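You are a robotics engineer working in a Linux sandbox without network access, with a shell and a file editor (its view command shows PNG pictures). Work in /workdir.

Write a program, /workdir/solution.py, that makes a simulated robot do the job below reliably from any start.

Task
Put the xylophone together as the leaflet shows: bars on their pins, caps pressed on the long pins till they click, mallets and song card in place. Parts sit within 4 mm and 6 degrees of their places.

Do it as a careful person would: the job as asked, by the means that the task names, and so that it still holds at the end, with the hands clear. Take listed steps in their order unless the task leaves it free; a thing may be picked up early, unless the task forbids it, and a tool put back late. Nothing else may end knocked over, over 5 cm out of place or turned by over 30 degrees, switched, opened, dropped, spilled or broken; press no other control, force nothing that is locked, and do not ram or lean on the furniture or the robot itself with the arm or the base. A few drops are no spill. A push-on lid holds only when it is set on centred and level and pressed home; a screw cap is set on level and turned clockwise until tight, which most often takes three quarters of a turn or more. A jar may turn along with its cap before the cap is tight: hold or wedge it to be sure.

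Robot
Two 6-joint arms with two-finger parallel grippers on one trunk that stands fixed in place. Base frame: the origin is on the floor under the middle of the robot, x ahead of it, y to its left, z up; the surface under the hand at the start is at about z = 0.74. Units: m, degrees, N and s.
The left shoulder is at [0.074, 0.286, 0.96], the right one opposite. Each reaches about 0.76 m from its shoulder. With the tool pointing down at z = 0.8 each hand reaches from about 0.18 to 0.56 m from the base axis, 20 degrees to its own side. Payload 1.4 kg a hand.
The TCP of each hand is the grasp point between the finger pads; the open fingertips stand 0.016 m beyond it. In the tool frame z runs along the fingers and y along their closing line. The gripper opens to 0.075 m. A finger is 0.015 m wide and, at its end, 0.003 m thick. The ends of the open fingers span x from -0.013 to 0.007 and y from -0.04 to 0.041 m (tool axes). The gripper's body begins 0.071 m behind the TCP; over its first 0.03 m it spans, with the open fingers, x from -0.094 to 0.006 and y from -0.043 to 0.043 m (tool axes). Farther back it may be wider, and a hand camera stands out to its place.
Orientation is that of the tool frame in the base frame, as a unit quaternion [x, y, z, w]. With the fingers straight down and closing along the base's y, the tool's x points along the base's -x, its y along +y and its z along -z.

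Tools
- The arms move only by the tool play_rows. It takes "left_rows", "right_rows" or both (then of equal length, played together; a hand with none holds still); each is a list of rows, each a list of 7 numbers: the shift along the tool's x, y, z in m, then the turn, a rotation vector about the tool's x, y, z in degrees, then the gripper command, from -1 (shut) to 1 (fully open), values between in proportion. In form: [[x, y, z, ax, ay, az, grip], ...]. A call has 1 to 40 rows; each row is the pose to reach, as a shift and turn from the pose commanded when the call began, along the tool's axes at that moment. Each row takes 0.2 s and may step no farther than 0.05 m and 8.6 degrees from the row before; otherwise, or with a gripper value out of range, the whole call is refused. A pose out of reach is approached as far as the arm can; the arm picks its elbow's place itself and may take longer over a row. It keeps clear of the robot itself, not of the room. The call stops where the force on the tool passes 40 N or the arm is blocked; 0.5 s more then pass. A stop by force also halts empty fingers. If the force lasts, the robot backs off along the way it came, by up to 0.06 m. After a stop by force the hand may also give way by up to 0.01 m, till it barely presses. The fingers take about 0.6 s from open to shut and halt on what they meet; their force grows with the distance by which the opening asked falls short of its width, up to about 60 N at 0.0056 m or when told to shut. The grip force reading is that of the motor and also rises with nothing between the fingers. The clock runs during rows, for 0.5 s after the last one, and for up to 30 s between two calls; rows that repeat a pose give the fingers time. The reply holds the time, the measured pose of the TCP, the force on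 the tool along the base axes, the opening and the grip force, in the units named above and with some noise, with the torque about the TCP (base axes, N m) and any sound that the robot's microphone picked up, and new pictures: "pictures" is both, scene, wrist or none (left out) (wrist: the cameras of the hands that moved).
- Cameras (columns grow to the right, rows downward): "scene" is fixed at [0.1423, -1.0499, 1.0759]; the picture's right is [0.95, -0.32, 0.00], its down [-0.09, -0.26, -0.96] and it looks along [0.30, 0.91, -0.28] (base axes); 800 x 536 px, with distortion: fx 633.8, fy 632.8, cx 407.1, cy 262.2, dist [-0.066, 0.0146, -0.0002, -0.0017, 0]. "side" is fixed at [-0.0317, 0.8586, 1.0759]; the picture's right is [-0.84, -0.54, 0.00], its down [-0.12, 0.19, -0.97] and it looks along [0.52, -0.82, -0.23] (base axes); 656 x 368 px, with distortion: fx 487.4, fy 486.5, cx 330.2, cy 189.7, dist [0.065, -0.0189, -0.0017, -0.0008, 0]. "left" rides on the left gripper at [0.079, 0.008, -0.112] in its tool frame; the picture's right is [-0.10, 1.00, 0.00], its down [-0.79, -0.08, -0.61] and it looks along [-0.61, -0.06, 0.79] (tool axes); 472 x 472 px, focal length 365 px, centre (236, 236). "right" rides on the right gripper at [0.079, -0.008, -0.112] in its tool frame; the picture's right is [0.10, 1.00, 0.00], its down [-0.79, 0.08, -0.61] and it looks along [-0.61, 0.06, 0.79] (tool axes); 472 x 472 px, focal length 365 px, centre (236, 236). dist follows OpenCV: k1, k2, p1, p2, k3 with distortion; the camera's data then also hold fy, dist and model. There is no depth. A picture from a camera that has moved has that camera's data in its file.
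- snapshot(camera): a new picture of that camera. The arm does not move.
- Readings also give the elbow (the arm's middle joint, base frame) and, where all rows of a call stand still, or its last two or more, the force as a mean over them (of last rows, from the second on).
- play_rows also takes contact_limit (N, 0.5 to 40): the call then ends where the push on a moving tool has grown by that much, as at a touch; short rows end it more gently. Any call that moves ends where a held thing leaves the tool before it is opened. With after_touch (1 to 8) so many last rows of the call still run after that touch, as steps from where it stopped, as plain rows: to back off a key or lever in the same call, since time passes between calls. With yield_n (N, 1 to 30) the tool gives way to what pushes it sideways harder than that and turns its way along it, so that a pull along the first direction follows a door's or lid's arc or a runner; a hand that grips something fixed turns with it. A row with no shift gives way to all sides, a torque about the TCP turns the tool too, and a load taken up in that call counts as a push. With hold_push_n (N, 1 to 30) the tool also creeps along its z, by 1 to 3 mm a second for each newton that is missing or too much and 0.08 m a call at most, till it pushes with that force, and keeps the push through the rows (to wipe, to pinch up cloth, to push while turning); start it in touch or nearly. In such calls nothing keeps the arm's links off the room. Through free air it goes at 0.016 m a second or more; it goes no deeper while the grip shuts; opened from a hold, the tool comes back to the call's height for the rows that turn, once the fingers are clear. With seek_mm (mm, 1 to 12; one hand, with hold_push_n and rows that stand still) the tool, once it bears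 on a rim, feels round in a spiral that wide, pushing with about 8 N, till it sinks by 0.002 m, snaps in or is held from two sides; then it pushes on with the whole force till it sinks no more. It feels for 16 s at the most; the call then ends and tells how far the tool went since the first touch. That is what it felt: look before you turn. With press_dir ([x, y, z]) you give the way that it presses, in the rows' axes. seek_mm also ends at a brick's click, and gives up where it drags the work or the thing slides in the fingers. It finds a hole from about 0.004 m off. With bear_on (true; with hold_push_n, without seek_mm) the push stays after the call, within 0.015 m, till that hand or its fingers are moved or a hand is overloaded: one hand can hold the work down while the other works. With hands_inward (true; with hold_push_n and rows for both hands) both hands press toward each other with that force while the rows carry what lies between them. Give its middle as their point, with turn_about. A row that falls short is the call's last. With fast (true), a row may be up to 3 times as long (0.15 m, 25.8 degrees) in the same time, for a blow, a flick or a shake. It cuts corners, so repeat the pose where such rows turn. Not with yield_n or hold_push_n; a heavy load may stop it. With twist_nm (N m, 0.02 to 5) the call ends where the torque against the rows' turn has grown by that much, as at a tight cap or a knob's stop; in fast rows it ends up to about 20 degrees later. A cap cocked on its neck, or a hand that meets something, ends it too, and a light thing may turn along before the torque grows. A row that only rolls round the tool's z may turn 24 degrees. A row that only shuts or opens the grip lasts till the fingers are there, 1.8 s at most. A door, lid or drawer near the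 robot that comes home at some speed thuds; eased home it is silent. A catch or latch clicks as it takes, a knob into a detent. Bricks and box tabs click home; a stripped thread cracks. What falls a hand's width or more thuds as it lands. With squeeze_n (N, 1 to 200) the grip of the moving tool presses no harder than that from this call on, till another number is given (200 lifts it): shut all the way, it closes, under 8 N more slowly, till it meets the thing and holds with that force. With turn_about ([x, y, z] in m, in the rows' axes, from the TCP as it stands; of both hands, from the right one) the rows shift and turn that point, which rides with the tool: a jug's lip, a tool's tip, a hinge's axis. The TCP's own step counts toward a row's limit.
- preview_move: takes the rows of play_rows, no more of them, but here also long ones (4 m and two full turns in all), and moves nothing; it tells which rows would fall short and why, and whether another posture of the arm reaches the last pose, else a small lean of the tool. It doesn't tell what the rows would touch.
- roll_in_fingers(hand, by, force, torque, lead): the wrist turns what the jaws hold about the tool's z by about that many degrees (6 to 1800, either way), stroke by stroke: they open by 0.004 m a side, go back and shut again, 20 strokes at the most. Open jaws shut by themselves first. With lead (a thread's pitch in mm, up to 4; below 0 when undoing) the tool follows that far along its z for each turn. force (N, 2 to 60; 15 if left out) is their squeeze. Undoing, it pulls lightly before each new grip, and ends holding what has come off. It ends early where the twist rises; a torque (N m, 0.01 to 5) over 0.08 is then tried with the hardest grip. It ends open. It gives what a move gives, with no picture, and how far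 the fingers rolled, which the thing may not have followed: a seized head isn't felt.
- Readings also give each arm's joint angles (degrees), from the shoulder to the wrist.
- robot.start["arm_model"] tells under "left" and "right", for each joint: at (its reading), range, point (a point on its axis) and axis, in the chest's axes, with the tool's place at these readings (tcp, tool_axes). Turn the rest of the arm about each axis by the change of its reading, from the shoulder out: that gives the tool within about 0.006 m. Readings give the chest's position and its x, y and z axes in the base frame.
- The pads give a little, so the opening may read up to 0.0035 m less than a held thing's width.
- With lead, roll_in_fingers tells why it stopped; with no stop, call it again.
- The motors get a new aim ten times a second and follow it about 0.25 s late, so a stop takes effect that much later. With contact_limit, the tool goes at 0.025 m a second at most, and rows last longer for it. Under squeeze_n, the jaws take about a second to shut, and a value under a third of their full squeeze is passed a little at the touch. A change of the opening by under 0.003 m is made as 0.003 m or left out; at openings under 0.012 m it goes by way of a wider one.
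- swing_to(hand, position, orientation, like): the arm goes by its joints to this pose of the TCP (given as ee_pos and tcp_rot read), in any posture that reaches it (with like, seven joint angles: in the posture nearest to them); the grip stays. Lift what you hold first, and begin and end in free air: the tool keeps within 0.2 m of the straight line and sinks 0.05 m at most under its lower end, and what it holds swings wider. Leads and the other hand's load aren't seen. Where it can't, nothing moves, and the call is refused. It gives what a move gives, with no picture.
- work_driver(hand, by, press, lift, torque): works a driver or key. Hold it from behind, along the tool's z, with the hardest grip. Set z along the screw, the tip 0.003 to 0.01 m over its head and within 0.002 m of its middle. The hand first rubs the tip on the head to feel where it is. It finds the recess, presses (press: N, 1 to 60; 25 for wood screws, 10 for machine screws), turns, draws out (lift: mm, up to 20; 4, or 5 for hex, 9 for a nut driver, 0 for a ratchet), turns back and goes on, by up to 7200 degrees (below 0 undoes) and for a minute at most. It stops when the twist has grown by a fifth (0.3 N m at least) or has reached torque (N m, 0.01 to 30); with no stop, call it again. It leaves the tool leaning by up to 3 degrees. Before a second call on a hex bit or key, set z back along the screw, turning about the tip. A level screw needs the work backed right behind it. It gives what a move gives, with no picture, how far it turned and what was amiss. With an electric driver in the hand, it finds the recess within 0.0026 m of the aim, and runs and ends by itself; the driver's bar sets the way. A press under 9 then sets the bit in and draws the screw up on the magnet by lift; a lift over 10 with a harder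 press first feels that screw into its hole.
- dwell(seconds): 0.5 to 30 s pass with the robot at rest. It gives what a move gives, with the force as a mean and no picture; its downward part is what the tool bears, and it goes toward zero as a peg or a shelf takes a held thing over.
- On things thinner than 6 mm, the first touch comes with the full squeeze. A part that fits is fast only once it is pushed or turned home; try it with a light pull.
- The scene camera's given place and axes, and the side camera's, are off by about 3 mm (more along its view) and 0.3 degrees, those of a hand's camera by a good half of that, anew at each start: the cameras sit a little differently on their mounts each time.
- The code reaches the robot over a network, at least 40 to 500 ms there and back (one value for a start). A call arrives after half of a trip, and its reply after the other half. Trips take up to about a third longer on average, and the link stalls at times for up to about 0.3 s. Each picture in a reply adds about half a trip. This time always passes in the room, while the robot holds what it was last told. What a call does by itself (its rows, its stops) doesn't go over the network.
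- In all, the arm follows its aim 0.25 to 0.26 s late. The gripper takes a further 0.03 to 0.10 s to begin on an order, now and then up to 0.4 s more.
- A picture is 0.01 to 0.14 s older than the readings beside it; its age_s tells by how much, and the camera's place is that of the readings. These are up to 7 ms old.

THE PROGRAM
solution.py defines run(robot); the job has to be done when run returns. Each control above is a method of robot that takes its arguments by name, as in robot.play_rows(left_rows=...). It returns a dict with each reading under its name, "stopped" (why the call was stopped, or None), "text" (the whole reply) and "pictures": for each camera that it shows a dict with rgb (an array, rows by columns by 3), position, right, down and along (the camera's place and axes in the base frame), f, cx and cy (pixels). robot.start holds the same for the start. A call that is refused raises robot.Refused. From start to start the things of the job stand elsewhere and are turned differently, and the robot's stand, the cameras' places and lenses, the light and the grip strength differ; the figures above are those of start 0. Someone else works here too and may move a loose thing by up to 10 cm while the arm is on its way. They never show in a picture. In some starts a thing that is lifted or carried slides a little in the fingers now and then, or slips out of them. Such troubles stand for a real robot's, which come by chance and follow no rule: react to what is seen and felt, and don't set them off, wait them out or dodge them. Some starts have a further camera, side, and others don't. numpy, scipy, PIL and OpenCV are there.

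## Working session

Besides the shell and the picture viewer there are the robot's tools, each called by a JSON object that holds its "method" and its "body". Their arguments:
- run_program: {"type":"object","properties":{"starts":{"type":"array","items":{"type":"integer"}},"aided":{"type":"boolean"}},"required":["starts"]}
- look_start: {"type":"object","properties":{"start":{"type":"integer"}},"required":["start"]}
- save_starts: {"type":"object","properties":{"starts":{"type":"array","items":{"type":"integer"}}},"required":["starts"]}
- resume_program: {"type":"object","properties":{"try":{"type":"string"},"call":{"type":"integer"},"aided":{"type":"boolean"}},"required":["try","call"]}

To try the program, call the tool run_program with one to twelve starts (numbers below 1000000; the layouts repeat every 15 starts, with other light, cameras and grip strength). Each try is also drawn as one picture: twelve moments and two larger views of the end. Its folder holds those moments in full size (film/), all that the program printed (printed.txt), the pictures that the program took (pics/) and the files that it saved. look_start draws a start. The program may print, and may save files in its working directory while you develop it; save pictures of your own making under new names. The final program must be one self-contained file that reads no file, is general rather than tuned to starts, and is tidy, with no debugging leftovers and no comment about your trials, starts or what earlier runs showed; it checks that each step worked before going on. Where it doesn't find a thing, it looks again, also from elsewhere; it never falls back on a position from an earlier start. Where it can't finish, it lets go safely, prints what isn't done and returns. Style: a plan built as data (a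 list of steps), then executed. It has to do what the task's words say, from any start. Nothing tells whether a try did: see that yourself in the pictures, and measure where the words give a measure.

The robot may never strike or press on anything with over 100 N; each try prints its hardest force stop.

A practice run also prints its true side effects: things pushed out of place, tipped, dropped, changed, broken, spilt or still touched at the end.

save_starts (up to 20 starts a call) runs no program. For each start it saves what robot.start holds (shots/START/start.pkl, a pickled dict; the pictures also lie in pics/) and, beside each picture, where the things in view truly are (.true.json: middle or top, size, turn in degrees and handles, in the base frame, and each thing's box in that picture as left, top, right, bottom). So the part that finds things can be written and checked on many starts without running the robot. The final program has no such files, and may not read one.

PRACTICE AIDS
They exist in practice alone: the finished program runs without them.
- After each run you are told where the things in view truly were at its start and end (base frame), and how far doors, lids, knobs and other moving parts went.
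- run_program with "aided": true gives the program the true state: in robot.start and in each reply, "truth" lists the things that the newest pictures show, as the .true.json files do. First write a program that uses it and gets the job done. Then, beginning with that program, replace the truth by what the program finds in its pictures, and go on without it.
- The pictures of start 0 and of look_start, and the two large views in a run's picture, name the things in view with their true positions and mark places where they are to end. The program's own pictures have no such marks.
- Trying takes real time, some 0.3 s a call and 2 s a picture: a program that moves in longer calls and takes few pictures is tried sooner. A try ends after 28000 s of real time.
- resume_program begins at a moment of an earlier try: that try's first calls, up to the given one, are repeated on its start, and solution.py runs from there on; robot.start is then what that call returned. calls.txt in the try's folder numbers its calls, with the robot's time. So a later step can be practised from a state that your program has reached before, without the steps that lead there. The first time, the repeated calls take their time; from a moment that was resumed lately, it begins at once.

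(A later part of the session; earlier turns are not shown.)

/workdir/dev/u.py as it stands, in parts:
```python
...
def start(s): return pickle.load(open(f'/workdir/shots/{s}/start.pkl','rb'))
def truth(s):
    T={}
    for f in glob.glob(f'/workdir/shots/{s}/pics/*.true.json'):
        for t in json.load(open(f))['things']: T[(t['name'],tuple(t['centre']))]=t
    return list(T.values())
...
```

View /workdir/tmp/a.png

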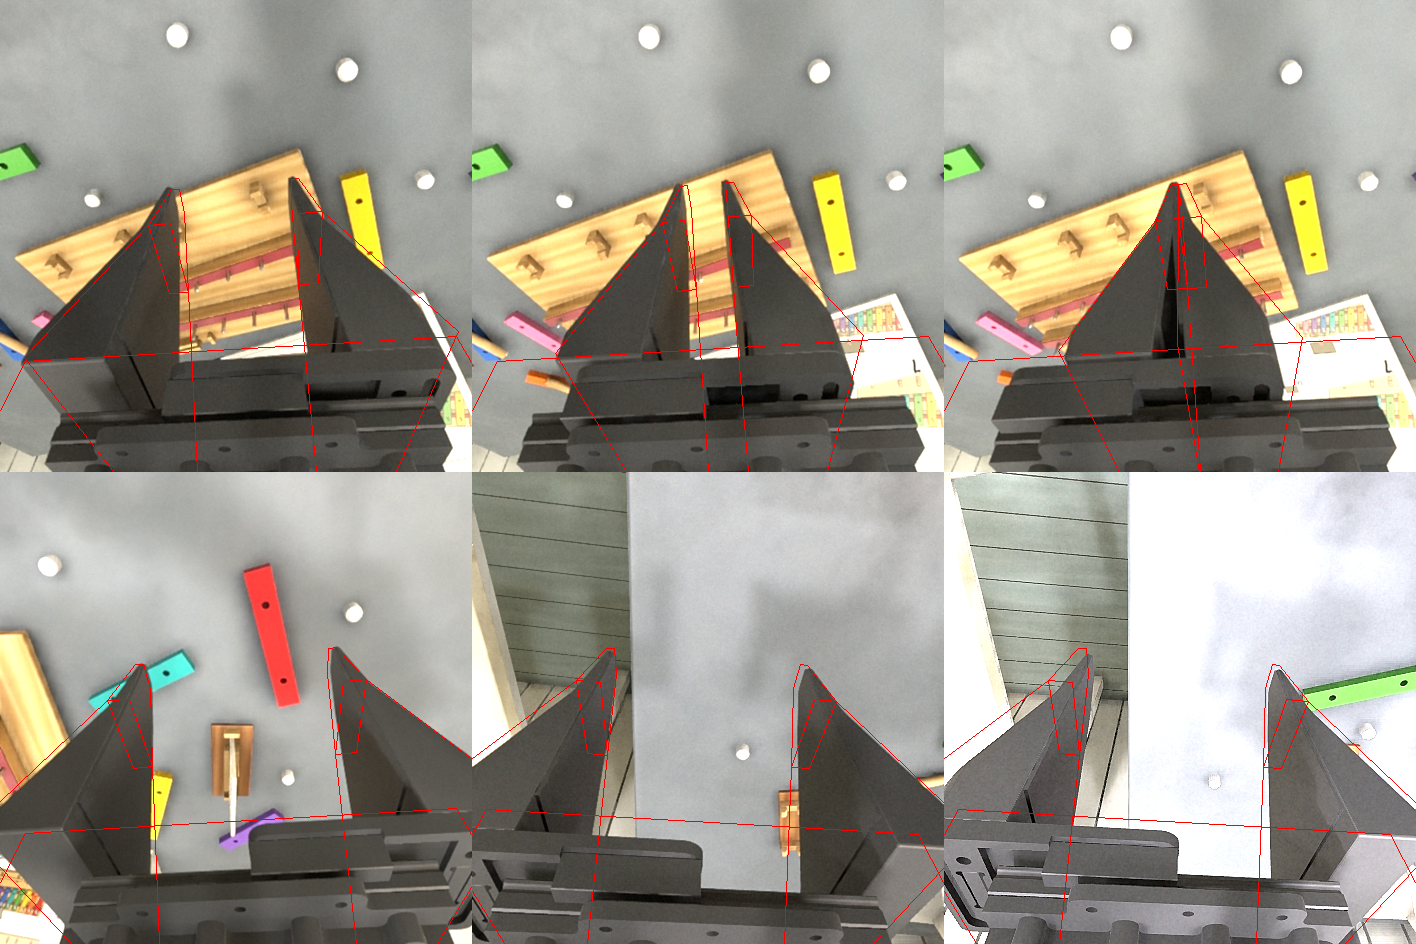

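```bash
cd /workdir && ls -la . dev tmp runs | head -120
```

```text
.:
total 44
drwxr-xr-x  8 agent agent 4096 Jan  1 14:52 .
drwxr-xr-x 22 root  root  4096 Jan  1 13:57 ..
drwxr-xr-x  2 agent agent 4096 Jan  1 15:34 dev
drwxr-xr-x  2 agent agent 4096 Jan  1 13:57 pics
drwxr-xr-x  8 agent agent 4096 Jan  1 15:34 runs
drwxr-xr-x 17 agent agent 4096 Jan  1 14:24 shots
-rw-r--r--  1 agent agent 6690 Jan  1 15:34 solution.py
drwxr-xr-x  3 agent agent 4096 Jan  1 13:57 start0
drwxr-xr-x  2 agent agent 4096 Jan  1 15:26 tmp

dev:
total 40
drwxr-xr-x 2 agent agent 4096 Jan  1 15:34 .
drwxr-xr-x 8 agent agent 4096 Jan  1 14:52 ..
-rw-r--r-- 1 agent agent 1818 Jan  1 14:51 exp1.py
-rw-r--r-- 1 agent agent 2342 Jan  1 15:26 exp2.py
-rw-r--r-- 1 agent agent 2375 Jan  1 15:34 exp3.py
-rw-r--r-- 1 agent agent 1643 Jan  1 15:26 expc.py
-rw-r--r-- 1 agent agent 5868 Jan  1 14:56 fit0.py
-rw-r--r-- 1 agent agent 2672 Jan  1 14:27 kin.py
-rw-r--r-- 1 agent agent  895 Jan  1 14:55 u.py

runs:
total 32
drwxr-xr-x 8 agent agent 4096 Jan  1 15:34 .
drwxr-xr-x 8 agent agent 4096 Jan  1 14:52 ..
drwxr-xr-x 4 agent agent 4096 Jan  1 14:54 002_start14
drwxr-xr-x 4 agent agent 4096 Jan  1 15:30 003_start14
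drwxr-xr-x 4 agent agent 4096 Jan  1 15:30 003_start9
drwxr-xr-x 4 agent agent 4096 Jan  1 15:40 004_start14
drwxr-xr-x 4 agent agent 4096 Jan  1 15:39 004_start5
drwxr-xr-x 4 agent agent 4096 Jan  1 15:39 004_start7

tmp:
total 43432
drwxr-xr-x 2 agent agent     4096 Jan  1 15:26 .
drwxr-xr-x 8 agent agent     4096 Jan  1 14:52 ..
-rw-r--r-- 1 agent agent      256 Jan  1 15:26 M_left.npy
-rw-r--r-- 1 agent agent      256 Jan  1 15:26 M_right.npy
-rw-r--r-- 1 agent agent  1880248 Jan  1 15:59 a.png
-rw-r--r-- 1 agent agent  2632143 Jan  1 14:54 b.png
-rw-r--r-- 1 agent agent     2009 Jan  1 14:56 ba.py
-rw-r--r-- 1 agent agent     1557 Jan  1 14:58 ba2.py
-rw-r--r-- 1 agent agent     3380 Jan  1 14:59 ba3.py
-rw-r--r-- 1 agent agent 30060132 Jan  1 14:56 cal1.pkl
-rw-r--r-- 1 agent agent     7625 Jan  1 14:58 cal2.pkl
-rw-r--r-- 1 agent agent    22050 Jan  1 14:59 cal3.pkl
-rw-r--r-- 1 agent agent     2018 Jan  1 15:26 em.py
-rw-r--r-- 1 agent agent      920 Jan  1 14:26 kin0.py
-rw-r--r-- 1 agent agent  2747981 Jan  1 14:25 m0.png
-rw-r--r-- 1 agent agent  2568140 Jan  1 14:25 m1.png
-rw-r--r-- 1 agent agent  2565486 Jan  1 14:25 m2.png
-rw-r--r-- 1 agent agent  1934082 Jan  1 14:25 m3.png
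-rw-r--r-- 1 agent agent     2417 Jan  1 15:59 t.py
```

```bash
cd /workdir && cat dev/kin.py dev/expc.py dev/u.py
```

```text
import numpy as np
from scipy.spatial.transform import Rotation as Rot

SIDE = {"left": 1.0, "right": -1.0}
PAN_X, PAN_Y, CHEST_Z = 0.06, 0.3, 0.96
L_SH, L_UP, L_FORE, L_RISE, L_WRIST, L_HAND, L_OFF = 0.02, 0.264, 0.245, 0.06, 0.074, 0.1664, 0.044
LIMITS = np.array([[-148, 173], [-88, 118], [2, 175], [-88, 88], [2, 178], [-118, 118]], float)

def rx(a):
    c, s = np.cos(a), np.sin(a); return np.array([[1, 0, 0], [0, c, -s], [0, s, c]])
def ry(a):
    c, s = np.cos(a), np.sin(a); return np.array([[c, 0, s], [0, 1, 0], [-s, 0, c]])
def rz(a):
    c, s = np.cos(a), np.sin(a); return np.array([[c, -s, 0], [s, c, 0], [0, 0, 1]])
def pose(R, p):
    T = np.eye(4); T[:3, :3] = R; T[:3, 3] = p; return T
TOOL0 = np.array([[0, 0, 1.], [0, 1, 0], [-1, 0, 0]])

def fk(hand, q, chain=False):
    s = SIDE[hand]; q = np.radians(q)
    R = rz(-s * q[0]); p0 = np.array([PAN_X, s * PAN_Y, CHEST_Z]); ax=[np.array([0,0,-s])]; pts=[p0]
    p = p0 + R @ [L_SH, 0, 0]; pts.append(p); ax.append(R[:,1])
    R = R @ ry(q[1]); p = p + R @ [0, 0, L_UP]; pts.append(p); ax.append(R[:,1])
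    R = R @ ry(q[2] - np.pi / 2); p = p + R @ [L_FORE, 0, L_RISE]; pts.append(p); ax.append(R[:,1])
    R = R @ ry(q[3]); p = p + R @ [L_WRIST, 0, 0]; pts.append(p); ax.append(s*R[:,2])
    R = R @ rz(s * (q[4] - np.pi / 2)); pts.append(p); ax.append(-s*R[:,0])
    R = R @ rx(-s * q[5]); p = p + R @ [L_HAND, 0, -L_OFF]
    T = pose(R @ TOOL0, p)
    return (T, np.array(pts), np.array(ax)) if chain else T

def ik(hand, T):
    s = SIDE[hand]; R = T[:3, :3]
    w = T[:3, 3] - L_OFF * R[:, 0] - L_HAND * R[:, 2] - [PAN_X, s * PAN_Y, CHEST_Z]
    pan = np.arctan2(w[1], w[0]); R = rz(-pan) @ R; z = R[:, 2]
    pitch = np.arctan2(-z[2], z[0]); yaw = np.arcsin(np.clip(z[1], -1, 1))
    M = (ry(pitch) @ rz(yaw)).T @ R @ TOOL0.T
    roll = np.arctan2(M[2, 1], M[1, 1])
    r = np.hypot(w[0], w[1]) - L_SH - L_WRIST * np.cos(pitch); h = w[2] + L_WRIST * np.sin(pitch)
    d = np.hypot(r, h); f = np.hypot(L_FORE, L_RISE)
    c = (d * d - L_UP ** 2 - f * f) / (2 * L_UP * f)
    if abs(c) > 1: return None
    bend = np.arccos(c)
    sh = np.arctan2(r, h) - np.arctan2(f * np.sin(bend), L_UP + f * np.cos(bend))
    el = bend + np.arctan2(L_RISE, L_FORE)
    return np.degrees([-s * pan, sh, el, pitch - sh - el + np.pi / 2, s * yaw + np.pi / 2, -s * roll])

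def margin(q):
    if q is None: return -999
    return min(np.min(q - LIMITS[:, 0]), np.min(LIMITS[:, 1] - q))

def tool_rot(yaw, tilt, side=0.0):
    """yaw: heading (deg) of the tool's -x side; tilt: fingers lean toward the heading"""
    return rz(np.radians(yaw)) @ ry(-np.radians(tilt)) @ rx(np.radians(side)) @ np.diag([-1., 1, -1])
import pickle, time
LOG = []
class A:
    def __init__(s, robot, h):
        s.robot, s.h, s.grip, s.cmd = robot, h, 1.0, None
    def note(s, tag, r):
        r = dict(r); r['cmd'] = s.cmd.copy(); r['hand'] = s.h; r['grip'] = s.grip; r['real'] = time.time(); LOG.append((tag, r)); s.r = r
        if r.get('stopped'): print(tag, 'STOP', r['stopped'])
        return r
    def q(s): return np.delete(s.r[s.h + '_joint angles'], 2)
    def T(s): return pose(Rot.from_quat(s.r[s.h + '_tcp_rot']).as_matrix(), s.r[s.h + '_ee_pos'])
    def swing(s, T, tag='swing'):
        like = [float(v) for v in np.insert(ik(s.h, T), 2, 0.0)]
        r = s.robot.swing_to(hand=s.h, position=T[:3, 3].tolist(), orientation=Rot.from_matrix(T[:3, :3]).as_quat().tolist(), like=like)
        s.cmd = T; return s.note(tag, r)
    def play(s, Ts, tag='play', **kw):
        rows = []
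        for T in Ts:
            D = np.linalg.inv(s.cmd) @ T
            rows.append([*D[:3, 3].tolist(), *Rot.from_matrix(D[:3, :3]).as_rotvec(degrees=True).tolist(), s.grip])
        r = s.robot.play_rows(**{s.h + '_rows': rows}, **kw); s.cmd = Ts[-1]
        return s.note(tag, r)
    def line(s, T, tag='line', step=0.03, hold=1, **kw):
        w = Rot.from_matrix(s.cmd[:3, :3].T @ T[:3, :3]).as_rotvec(); d = T[:3, 3] - s.cmd[:3, 3]
        n = max(1, int(np.ceil(max(np.linalg.norm(d) / step, np.degrees(np.linalg.norm(w)) / 7))))
        return s.play([pose(s.cmd[:3, :3] @ Rot.from_rotvec(w * k / n).as_matrix(), s.cmd[:3, 3] + d * k / n) for k in range(1, n + 1)] + [T] * hold, tag, **kw)
    def still(s, n=1, tag='still', **kw): return s.play([s.cmd] * n, tag, **kw)
import sys; sys.path.insert(0,'/workdir/dev')
import pickle, json, glob, cv2, numpy as np
np.set_printoptions(precision=4,suppress=True,linewidth=170)
def start(s): return pickle.load(open(f'/workdir/shots/{s}/start.pkl','rb'))
def truth(s):
    T={}
    for f in glob.glob(f'/workdir/shots/{s}/pics/*.true.json'):
        for t in json.load(open(f))['things']: T[(t['name'],tuple(t['centre']))]=t
    return list(T.values())
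def zoom(im,k): return cv2.resize(im,None,fx=k,fy=k,interpolation=cv2.INTER_CUBIC if k>1 else cv2.INTER_AREA)
def sheet(ims,n,path='/workdir/tmp/a.png',rgb=True):
    H=max(i.shape[0] for i in ims);W=max(i.shape[1] for i in ims); m=(len(ims)+n-1)//n
    o=np.zeros((m*H,n*W,3),np.uint8)
    for j,i in enumerate(ims):
        if i.ndim==2: i=np.dstack([i]*3)
        o[j//n*H:j//n*H+i.shape[0], j%n*W:j%n*W+i.shape[1]]=i
    cv2.imwrite(path,o[...,::-1] if rgb else o)
```

```bash
cd /workdir && cat dev/fit0.py; cat tmp/em.py; cat dev/exp3.py
```

```text
# calibration-only fitter
from u import *; from kin import *
from scipy.optimize import least_squares
def campose(p):
    R=np.array([p['right'],p['down'],p['along']]).T
    U,_,Vt=np.linalg.svd(R); return pose(U@Vt,p['position'])
def proj(Tco,P,f=364.8,c=235.5):
    X=P@Tco[:3,:3].T+Tco[:3,3]
    return X[:,:2]/X[:,2:]*f+c, X[:,2]
def se3(x): return pose(Rot.from_rotvec(x[3:]).as_matrix(),x[:3])
def box(c,h,yaw=0): return (np.array(c,float),np.array(h,float),rz(yaw))
G0=dict(tb=0.008,zf=0.034,tf=0.001,fw=0.00675,rw=0.0075,f0=-0.163,f1=0.162,g0=-0.163,g1=0.162,va=0.0468,sa=-0.048,vb=-0.0228,sb=0.048,
        cu1=0.03,cu2=0.125,cv=-0.095,cw=0.005,cl=0.015,ch=0.016,pw=0.004,ph=0.026,su=0.08,sv=0.105,sl=0.035,sg=0.003,sw=0.009,sh=0.024,eu=0.055,ew=0.003,el=0.009,eh=0.016)
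def frame_boxes(G):
    B=[('board',box([0,0,G['tb']/2],[.175,.12,G['tb']/2]))]
    for v,s,a,b in [(G['va'],G['sa'],G['f0'],G['f1']),(G['vb'],G['sb'],G['g0'],G['g1'])]:
        m=(a+b)/2
        B.append(('felt',box([m,v+s*m,G['zf']-G['tf']/2],[(b-a)/2,G['fw'],G['tf']/2],np.arctan(s))))
        zt=G['zf']-G['tf']
        B.append(('rail',box([m,v+s*m,(zt+G['tb'])/2],[(b-a)/2,G['rw'],(zt-G['tb'])/2],np.arctan(s))))
    for u in [-G['cu2'],-G['cu1'],G['cu1'],G['cu2']]:
        B.append(('wood',box([u,G['cv'],(G['tb']+G['ch'])/2],[G['cw'],G['cl'],(G['ch']-G['tb'])/2])))
        for s in (-1,1): B.append(('wood',box([u,G['cv']+s*(G['cl']-G['pw']),(G['ph']+G['ch'])/2],[G['cw'],G['pw'],(G['ph']-G['ch'])/2])))
    for s in (-1,1):
        B.append(('wood',box([G['su'],G['sv']+s*(G['sg']+G['sw'])/2,(G['tb']+G['sh'])/2],[G['sl'],(G['sw']-G['sg'])/2,(G['sh']-G['tb'])/2])))
        B.append(('wood',box([G['su']+s*G['eu'],G['sv'],(G['tb']+G['eh'])/2],[G['ew'],G['el'],(G['eh']-G['tb'])/2])))
    return B
def samples(B,counts=None,step=0.004):
    P=[];D=[];N1=[];N2=[];K=[];cs=[];j=0
    for kind,(c,h,R) in B:
        for a in range(3):
            b,d=(a+1)%3,(a+2)%3
            for s1 in(-1,1):
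                for s2 in(-1,1):
                    n=counts[j] if counts else max(1,int(2*h[a]/step)); cs.append(n); j+=1
                    t=((np.arange(n)+.5)/n*2-1)*h[a]
                    P.append(c+R[:,b]*s1*h[b]+R[:,d]*s2*h[d]+t[:,None]*R[:,a])
                    D.append(np.tile(R[:,a],(n,1)));N1.append(np.tile(R[:,b]*s1,(n,1)));N2.append(np.tile(R[:,d]*s2,(n,1)));K+= [kind]*n
    return np.vstack(P),np.vstack(D),np.vstack(N1),np.vstack(N2),np.array(K),cs
def hidden(P,eye,B,eps=2e-4):
    out=np.zeros(len(P),bool)
    for _,(c,h,R) in B:
        o=(P-c)@R; d=(eye-P)@R; d=np.where(abs(d)<1e-9,1e-9,d)
        t1=(-(h-eps)-o)/d; t2=((h-eps)-o)/d
        lo=np.minimum(t1,t2).max(1); hi=np.maximum(t1,t2).min(1)
        out|=(hi>np.maximum(lo,0))&(lo<1)
    return out
def profiles(img,uv,n,r,step=0.5,tang=(-1,0,1)):
    s=np.arange(-r,r+1e-6,step); t=np.c_[-n[:,1],n[:,0]]; o=0
    for k in tang:
        m=(uv[:,None]+k*t[:,None]+s[None,:,None]*n[:,None]).astype(np.float32)
        o=o+cv2.remap(img,m[...,0],m[...,1],cv2.INTER_LINEAR,borderMode=cv2.BORDER_REPLICATE)
    return s,o/len(tang)
def feat(c,kind):
    R,G,B=[c[...,i]+6 for i in range(3)]
    if kind=='board': return np.clip((R-B)/(R+B),-.02,.15)*4
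    if kind=='felt': return np.clip((R-2*G+B)/(R+B+G),0.0,0.25)*4
    return np.log(R+G+B)
def search(img,uv,n,r,kind):
    s,pr=profiles(img,uv,n,r+4)
    f=feat(pr,kind); g=f[:,:-4]-f[:,4:]
    if kind=='lum': g=abs(g)
    g=g[:,6:-6]; i=g.argmax(1); sc=g.max(1); i=i+8
    idx=i[:,None]+np.arange(-5,6); w=np.take_along_axis(pr,idx[...,None],1)
    a=w[:,0];b=w[:,-1]; d=a-b
    al=np.clip(((w-b[:,None])*d[:,None]).sum(-1)/((d*d).sum(-1)[:,None]+1e-6),-.2,1.2)
    if kind=='lum' or kind=='board':
        gg=np.linalg.norm(w[:,2:]-w[:,:-2],axis=-1) ; k=np.clip(gg[:,2:-2].argmax(1)+2,1,7); ar=np.arange(len(k))
        y0,y1,y2=gg[ar,k-1],gg[ar,k],gg[ar,k+1]
        off=s[i]+(k-4+np.clip(.5*(y0-y2)/(y0-2*y1+y2-1e-6),-1,1))*.5
    else: off=s[i]+(al.sum(1)-5.5)*.5
    return off,sc
def match(img,mask,Tco,S,B,r,kinds):
    P,D,N1,N2,K,_=S; eye=np.linalg.inv(Tco)[:3,3]; v=eye-P; v/=np.linalg.norm(v,axis=1)[:,None]
    f1=(N1*v).sum(1); f2=(N2*v).sum(1)
    uv,z=proj(Tco,P); ok=((f1>0)|(f2>0))&(z>.03)&(uv.min(1)>6)&(uv.max(1)<466)
    ok[ok]&=~mask[uv[ok,1].astype(int),uv[ok,0].astype(int)]
    ok[ok]&=~hidden(P[ok],eye,B)
    sil=(f1>0)!=(f2>0)
    t=proj(Tco,P+D*1e-3)[0]-uv; t/=np.linalg.norm(t,axis=1)[:,None]+1e-9; n=np.c_[t[:,1],-t[:,0]]
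    o=proj(Tco,P+(N1+N2)*1e-4)[0]-uv; n*=np.sign((n*o).sum(1))[:,None]
    res=[]
    for kind in kinds:
        if kind=='board': sel=ok&sil&(K=='board')&(abs(f1)>.1)&(abs(f2)>.1)
        elif kind=='felt': sel=ok&sil&(K=='felt')&(abs(D[:,2])<.5)
        else: sel=ok&(K!='felt')&~((K=='board')&sil)&(np.maximum(f1,f2)>.25)&(abs(f1)>.15)&(abs(f2)>.15)&~((K=='rail')&(P[:,2]>.02))
        i=np.nonzero(sel)[0]
        if len(i)==0: continue
        off,sc=search(img,uv[i],n[i],r if kind!='lum' else min(r,3),kind)
        g=sc>(0.2 if kind!='lum' else .12)
        res.append((i[g],(uv[i]+off[:,None]*n[i])[g],n[i][g],np.full(g.sum(),1. if kind!='lum' else .5)))
    return [np.concatenate(x) for x in zip(*res)]
def solve(Tco,P,q,n,w,scale,prior=None):
    def f(x):
        r=((proj(se3(x)@Tco,P)[0]-q)*n).sum(1)*w
        return np.r_[np.sign(r)*scale*np.sqrt(np.log1p((r/scale)**2)),x[:3]/.02,x[3:]/.1]
    x=least_squares(f,np.zeros(6),x_scale=[1e-3]*3+[1e-2]*3,max_nfev=15).x
    return se3(x)@Tco
def overlay(img,Tco,S,B,k=2,m=None):
    o=zoom(img.astype(np.uint8),k); P,D,N1,N2,K,_=S; eye=np.linalg.inv(Tco)[:3,3]; v=eye-P
    uv,z=proj(Tco,P); ok=(((N1*v).sum(1)>0)|((N2*v).sum(1)>0))&(z>.03)&(uv.min(1)>0)&(uv.max(1)<471); ok[ok]&=~hidden(P[ok],eye,B)
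    for p in uv[ok]: cv2.circle(o,tuple(np.round(((p+.5)*k-.5)*16).astype(int).tolist()),8,(0,0,255),-1,cv2.LINE_AA,4)
    return o
import sys; sys.path.insert(0,'/workdir/dev')
from fit0 import *
V,masks,_=pickle.load(open('/workdir/tmp/cal1.pkl','rb')); G,Ts,cov=pickle.load(open('/workdir/tmp/cal3.pkl','rb'))
Two=pose(rz(-np.pi/2),[.53,0,.74])
def grav(h,q):
    T,p,a=fk(h,q,True); ms=[(1.5,(p[1]+p[2])/2,1),(1.,(p[2]+p[3])/2,2),(.45,(p[3]+p[4])/2,3),(.4,p[4],4),(.7,T[:3,3]-.1*T[:3,2]-.035*T[:3,0],5)]
    return np.array([sum(np.cross(c-p[j],[0,0,-9.81*m])@a[j] for m,c,l in ms if l>=j) for j in range(6)])
for h in SIDE:
    D=[]
    for (hh,p,r),T in zip(V,Ts):
        if hh!=h: continue
        q=np.delete(r[h+'_joint angles'],2); Tt=fk(h,q); C=campose(p); D.append((q,np.linalg.inv(Tt)@C,C,Two@np.linalg.inv(T),grav(h,q),np.sign(q-ik(h,r['cmd']))))
    M=np.load(f'/workdir/tmp/M_{h}.npy')
    D=[(ik(h,C@np.linalg.inv(M)),C,Ct,g,s) for q,_,C,Ct,g,s in D]
    names={'off':range(6),'base':range(6,12),'tool':range(12,18),'grav':range(18,24),'lash':range(24,30),'gain':range(30,36)}
    for use in (['off'],['off','tool'],['off','base'],['off','grav'],['off','grav','tool'],['off','base','tool'],['off','base','tool','grav'],['off','base','tool','grav','lash'],['off','base','tool','grav','gain']):
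        idx=[i for u in use for i in names[u]]
        def f(y,raw=False):
            x=np.zeros(36); x[idx]=y; o=[]
            for q,C,Ct,g,s in D:
                P=pose(np.eye(3),[.06,.3*SIDE[h],.96])
                Tm=P@se3(x[6:12]*[.001,.001,.001,.01745,.01745,.01745])@np.linalg.inv(P)@fk(h,q+x[:6]+x[18:24]*g+x[24:30]*s+x[30:36]*(q-[30,30,80,60,90,0])/100)@se3(x[12:18]*[.001,.001,.001,.01745,.01745,.01745])
                E=np.linalg.inv(Tm)@Ct@np.linalg.inv(M)
                o.append(np.r_[E[:3,3]*1000,Rot.from_matrix(E[:3,:3]).as_rotvec(degrees=True)*3])
            return np.array(o) if raw else np.r_[np.ravel(o),y*.1]
        y=least_squares(f,np.zeros(len(idx))).x; o=f(y,True)
        print(use,'rms mm',o[:,:3].std(0).round(2),'deg',(o[:,3:].std(0)/3).round(2)); 
        if len(use)>=3: print('     ',y.round(1))
KP = np.array([80, 80, 80, 10, 10, 10.])
def jac(h, q):
    T, p, a = fk(h, q, True); return np.r_[np.cross(a, T[:3, 3] - p).T, a.T]
def run(robot):
    LOG.append(('start', robot.start))
    try: go(robot)
    finally: pickle.dump(LOG, open('log.pkl', 'wb'))
def go(robot):
    fr = [t for t in robot.start['truth'] if 'frame' in t['name']][0]
    c = np.array(fr['centre']); F = pose(rz(np.radians(fr['yaw'])), [c[0], c[1], .74])
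    R_, L_ = A(robot, 'right'), A(robot, 'left')
    R_.swing(pose(tool_rot(-30, 0), [0.27, -0.45, 0.98]))
    a = L_
    T0 = pose(tool_rot(0, 10), [0.42, 0.08, 0.85])
    a.swing(T0); a.still(2)
    q0 = ik(a.h, T0)
    for gi, g in enumerate([[0, 1, 0, 0, 0, 0], [0, 0, .8, 0, 0, 0], [0, 0, 0, .7, 0, 0], [.35, 0, 0, 0, .7, .7]]):
        for v in list(np.arange(0.2, 2.3, 0.2)) + list(np.arange(2.0, -2.1, -0.2)) + [-1.6, -1.2, -0.8, -0.4, 0]:
            a.play([fk(a.h, q0 + v * np.array(g))] * 2, 'stair%d' % gi)
    # grip the near rail and drag
    p = (F @ [-0.08, -0.024, 0.04, 1])[:3]; R = tool_rot(fr['yaw'], 20)
    a.grip = 0.2
    a.line(pose(R, p + [0, 0, 0.06]), 'over'); a.still(1, 'over', pictures='wrist')
    a.line(pose(R, p), 'down', step=0.01)
    a.line(pose(R, a.cmd[:3, 3] + p - a.T()[:3, 3]), 'down', step=0.01)
    a.grip = -1; a.still(4, 'shut', pictures='wrist')
    P0 = a.T()
    for k in range(1, 9):
        T = pose(P0[:3, :3], P0[:3, 3] + np.array([-0.012, -0.004, 0]) * k); q = ik(a.h, T)
        f = np.array([-6., -2, 0]); m = np.cross((F @ [0, 0, 0, 1])[:3] - P0[:3, 3], f) * [0, 0, 1]
        a.line(fk(a.h, q + np.degrees(jac(a.h, q).T @ np.r_[f, m] / KP)), 'drag', step=0.005)
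        print((a.T()[:3, 3] - T[:3, 3]).round(4), Rot.from_matrix(a.T()[:3, :3] @ T[:3, :3].T).as_rotvec(degrees=True).round(1), a.r['left_ft_force'], a.r['left_opening'])
    a.line(a.T(), 'relax', step=0.01); a.still(1, 'held', pictures='both')
    P0 = a.T(); q = ik(a.h, P0)
    for f in (3, 6, 9, 12, 15, 20, 10, 0):
        a.line(fk(a.h, q + np.degrees(jac(a.h, q).T @ np.r_[0, 0, -f, 0, 0, 0] / KP)), 'press', step=0.005, hold=3)
        print(f, (a.T()[:3, 3] - P0[:3, 3]).round(4), Rot.from_matrix(a.T()[:3, :3] @ P0[:3, :3].T).as_rotvec(degrees=True).round(1), a.r['left_ft_force'], a.r['left_ft_torque'])
    a.grip = 0.2; a.still(3, 'open')
    a.line(pose(a.cmd[:3, :3], a.cmd[:3, 3] + [0, 0, 0.12]), 'up')
```

View /workdir/start0/pics/000_scene.png

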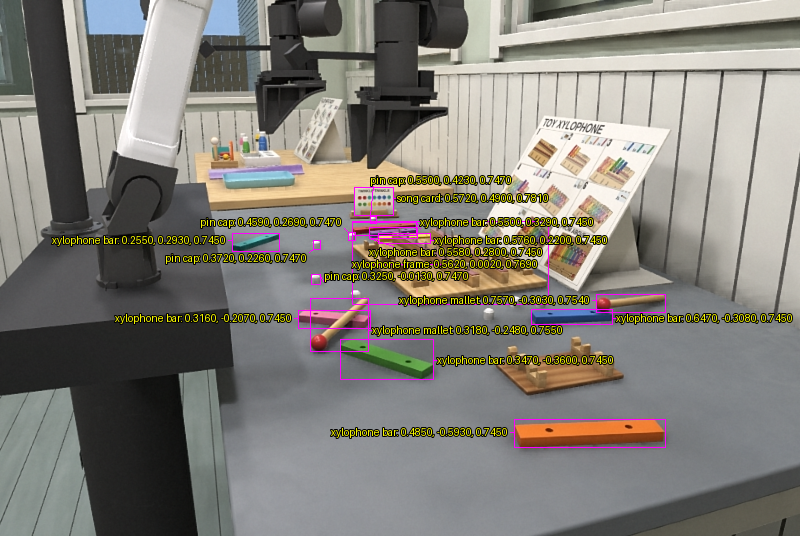

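```bash
cd /workdir && ls shots/0 shots/0/pics runs/004_start14 runs/004_start14/*/ | head -60; python3 - <<'E'
import sys; sys.path.insert(0,'dev')
from u import *
for t in truth(0): print(t)
s=start(0); print(s.keys()); print({k:(v if k!='rgb' else v.shape) for k,v in s['pictures']['scene'].items()})
E
cat runs/004_start14/printed.txt | tail -30
```

```text
runs/004_start14:
calls.txt
film
film.png
log.pkl
pics
printed.txt
solution.py

runs/004_start14/film/:
00_0s.png
01_16s.png
02_37s.png
03_53s.png
04_69s.png
05_85s.png
06_107s.png
07_126s.png
08_149s.png
09_175s.png
10_218s.png
11_251s.png

runs/004_start14/pics/:
000_left.json
000_left.png
000_right.json
000_right.png
000_scene.json
000_scene.png
000_side.json
000_side.png
184_left.json
184_left.png
188_left.json
188_left.png
199_left.json
199_left.png
199_scene.json
199_scene.png

shots/0:
pics
start.pkl

shots/0/pics:
000_left.json
000_left.png
000_left.true.json
000_right.json
000_right.png
000_right.true.json
000_scene.json
000_scene.png
000_scene.true.json
000_side.json
000_side.png
000_side.true.json
{'name': 'xylophone frame', 'centre': [0.562, 0.002, 0.769], 'size': [0.35, 0.24, 0.058], 'yaw': -87.0, 'tilt': 0, 'foot_top_z': [0.74, 0.798], 'box': [59, 201, 334, 346]}
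{'name': 'xylophone bar', 'centre': [0.55, 0.329, 0.745], 'size': [0.024, 0.15, 0.011], 'yaw': -85.0, 'tilt': 0, 'foot_top_z': [0.74, 0.751], 'box': [433, 219, 468, 278]}
{'name': 'xylophone bar', 'centre': [0.485, -0.593, 0.745], 'size': [0.024, 0.143, 0.011], 'yaw': 75.0, 'tilt': 0, 'foot_top_z': [0.74, 0.751]}
{'name': 'xylophone bar', 'centre': [0.576, 0.22, 0.745], 'size': [0.024, 0.136, 0.011], 'yaw': -96.0, 'tilt': 0, 'foot_top_z': [0.74, 0.751]}
{'name': 'xylophone bar', 'centre': [0.347, -0.36, 0.745], 'size': [0.024, 0.129, 0.011], 'yaw': 35.0, 'tilt': 0, 'foot_top_z': [0.74, 0.751]}
{'name': 'xylophone bar', 'centre': [0.255, 0.293, 0.745], 'size': [0.024, 0.122, 0.011], 'yaw': 133.0, 'tilt': 0, 'foot_top_z': [0.74, 0.751], 'box': [461, 0, 472, 18]}
{'name': 'xylophone bar', 'centre': [0.647, -0.308, 0.745], 'size': [0.024, 0.115, 0.011], 'yaw': -103.0, 'tilt': 0, 'foot_top_z': [0.74, 0.751], 'box': [11, 300, 22, 310]}
{'name': 'xylophone bar', 'centre': [0.558, 0.28, 0.745], 'size': [0.024, 0.108, 0.011], 'yaw': -89.0, 'tilt': 0, 'foot_top_z': [0.74, 0.751], 'box': [404, 239, 426, 256]}
{'name': 'xylophone bar', 'centre': [0.316, -0.207, 0.745], 'size': [0.024, 0.101, 0.011], 'yaw': 57.0, 'tilt': 0, 'foot_top_z': [0.74, 0.751], 'box': [0, 84, 8, 135]}
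{'name': 'xylophone mallet', 'centre': [0.757, -0.303, 0.754], 'size': [0.154, 0.021, 0.021], 'yaw': -166.0, 'tilt': 6, 'foot_top_z': [0.735, 0.773]}
{'name': 'xylophone mallet', 'centre': [0.318, -0.248, 0.755], 'size': [0.154, 0.021, 0.021], 'yaw': -130.0, 'tilt': 4, 'foot_top_z': [0.739, 0.771], 'box': [0, 159, 21, 179]}
{'name': 'song card', 'centre': [0.572, 0.49, 0.781], 'size': [0.1, 0.004, 0.07], 'yaw': -12.0, 'tilt': 2, 'foot_top_z': [0.746, 0.816]}
{'name': 'pin cap', 'centre': [0.372, 0.226, 0.747], 'size': [0.015, 0.015, 0.014], 'yaw': -89.0, 'tilt': 0, 'foot_top_z': [0.74, 0.754], 'box': [385, 142, 403, 159]}
{'name': 'pin cap', 'centre': [0.55, 0.423, 0.747], 'size': [0.015, 0.015, 0.014], 'yaw': 32.0, 'tilt': 0, 'foot_top_z': [0.74, 0.754]}
{'name': 'pin cap', 'centre': [0.325, -0.013, 0.747], 'size': [0.015, 0.015, 0.014], 'yaw': 26.0, 'tilt': 0, 'foot_top_z': [0.74, 0.754], 'box': [163, 114, 178, 132]}
{'name': 'pin cap', 'centre': [0.459, 0.269, 0.747], 'size': [0.015, 0.015, 0.014], 'yaw': 141.0, 'tilt': 0, 'foot_top_z': [0.74, 0.754], 'box': [407, 206, 423, 221]}
dict_keys(['stopped', 'text', 'clock', 'left_ee_pos', 'left_tcp_rot', 'left_ft_force', 'left_ft_torque', 'left_opening', 'left_grip_force', 'left_joint angles', 'left_elbow', 'right_ee_pos', 'right_tcp_rot', 'right_ft_force', 'right_ft_torque', 'right_opening', 'right_grip_force', 'right_joint angles', 'right_elbow', 'chest position', 'chest axes', 'pictures', 'arm_model'])
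{'position': array([ 0.1423, -1.0499,  1.0759]), 'right': array([ 0.9482, -0.3176,  0.    ]), 'down': array([-0.0882, -0.2635, -0.9606]), 'along': array([ 0.305 ,  0.9109, -0.2779]), 'f': 633.8, 'cx': 407.1, 'cy': 262.2, 'fy': 632.8, 'dist': array([-0.066 ,  0.0146, -0.0002, -0.0017,  0.    ]), 'model': 'radial', 'age_s': 0.034, 'rgb': (536, 800, 3)}
[0.0031 0.0001 0.    ] [-0.4  0.4 -0.2] [12.5, 1.0, 1.7] 0.0139
[ 0.0031  0.0009 -0.0002] [-0.5  0.5 -0.1] [12.2, 0.1, 1.1] 0.0139
[ 0.0027  0.0015 -0.0002] [-0.6  0.6 -0. ] [11.5, 0.8, 1.8] 0.0139
[ 0.0038  0.0019 -0.0005] [-0.4  0.6 -0. ] [10.3, -0.1, 1.0] 0.0139
[ 0.0042  0.0023 -0.0006] [-0.3  0.6 -0. ] [11.7, 0.5, 2.3] 0.0139
[ 0.004   0.0022 -0.0006] [-0.3  0.7 -0.1] [10.4, 1.7, 1.8] 0.0139
[ 0.0028  0.0016 -0.001 ] [-0.   0.6 -0.1] [10.1, 1.0, 1.3] 0.0139
[ 0.0034  0.0017 -0.0011] [ 0.2  0.6 -0.2] [10.9, 2.2, 0.9] 0.0139
3 [ 0.      0.0005 -0.0004] [0.2 0.  0.2] [-2.3, 0.8, 2.4] [-0.03, 0.03, 0.02]
6 [ 0.      0.001  -0.0008] [0.2 0.1 0.1] [-1.7, 0.6, 5.5] [-0.03, 0.04, 0.01]
9 [-0.0001  0.0014 -0.001 ] [0.2 0.1 0.1] [-2.2, 1.8, 8.9] [-0.08, 0.02, 0.0]
12 [-0.0006  0.0013 -0.0013] [0.3 0.2 0.1] [-1.6, 1.4, 11.1] [-0.11, 0.0, -0.01]
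15 [-0.0009  0.0016 -0.0019] [0.4 0.3 0.1] [-2.7, 0.4, 13.7] [-0.09, -0.03, 0.0]
20 [-0.0017  0.0021 -0.0024] [0.6 0.5 0.1] [-3.1, 2.9, 18.3] [-0.24, -0.15, 0.04]
10 [-0.0005  0.0013 -0.0012] [0.4 0.3 0.3] [-4.0, 2.5, 8.2] [-0.21, -0.19, 0.1]
0 [ 0.0007  0.0007 -0.0001] [0.1 0.1 0.3] [-1.9, 1.4, -0.5] [-0.14, -0.23, 0.07]
```

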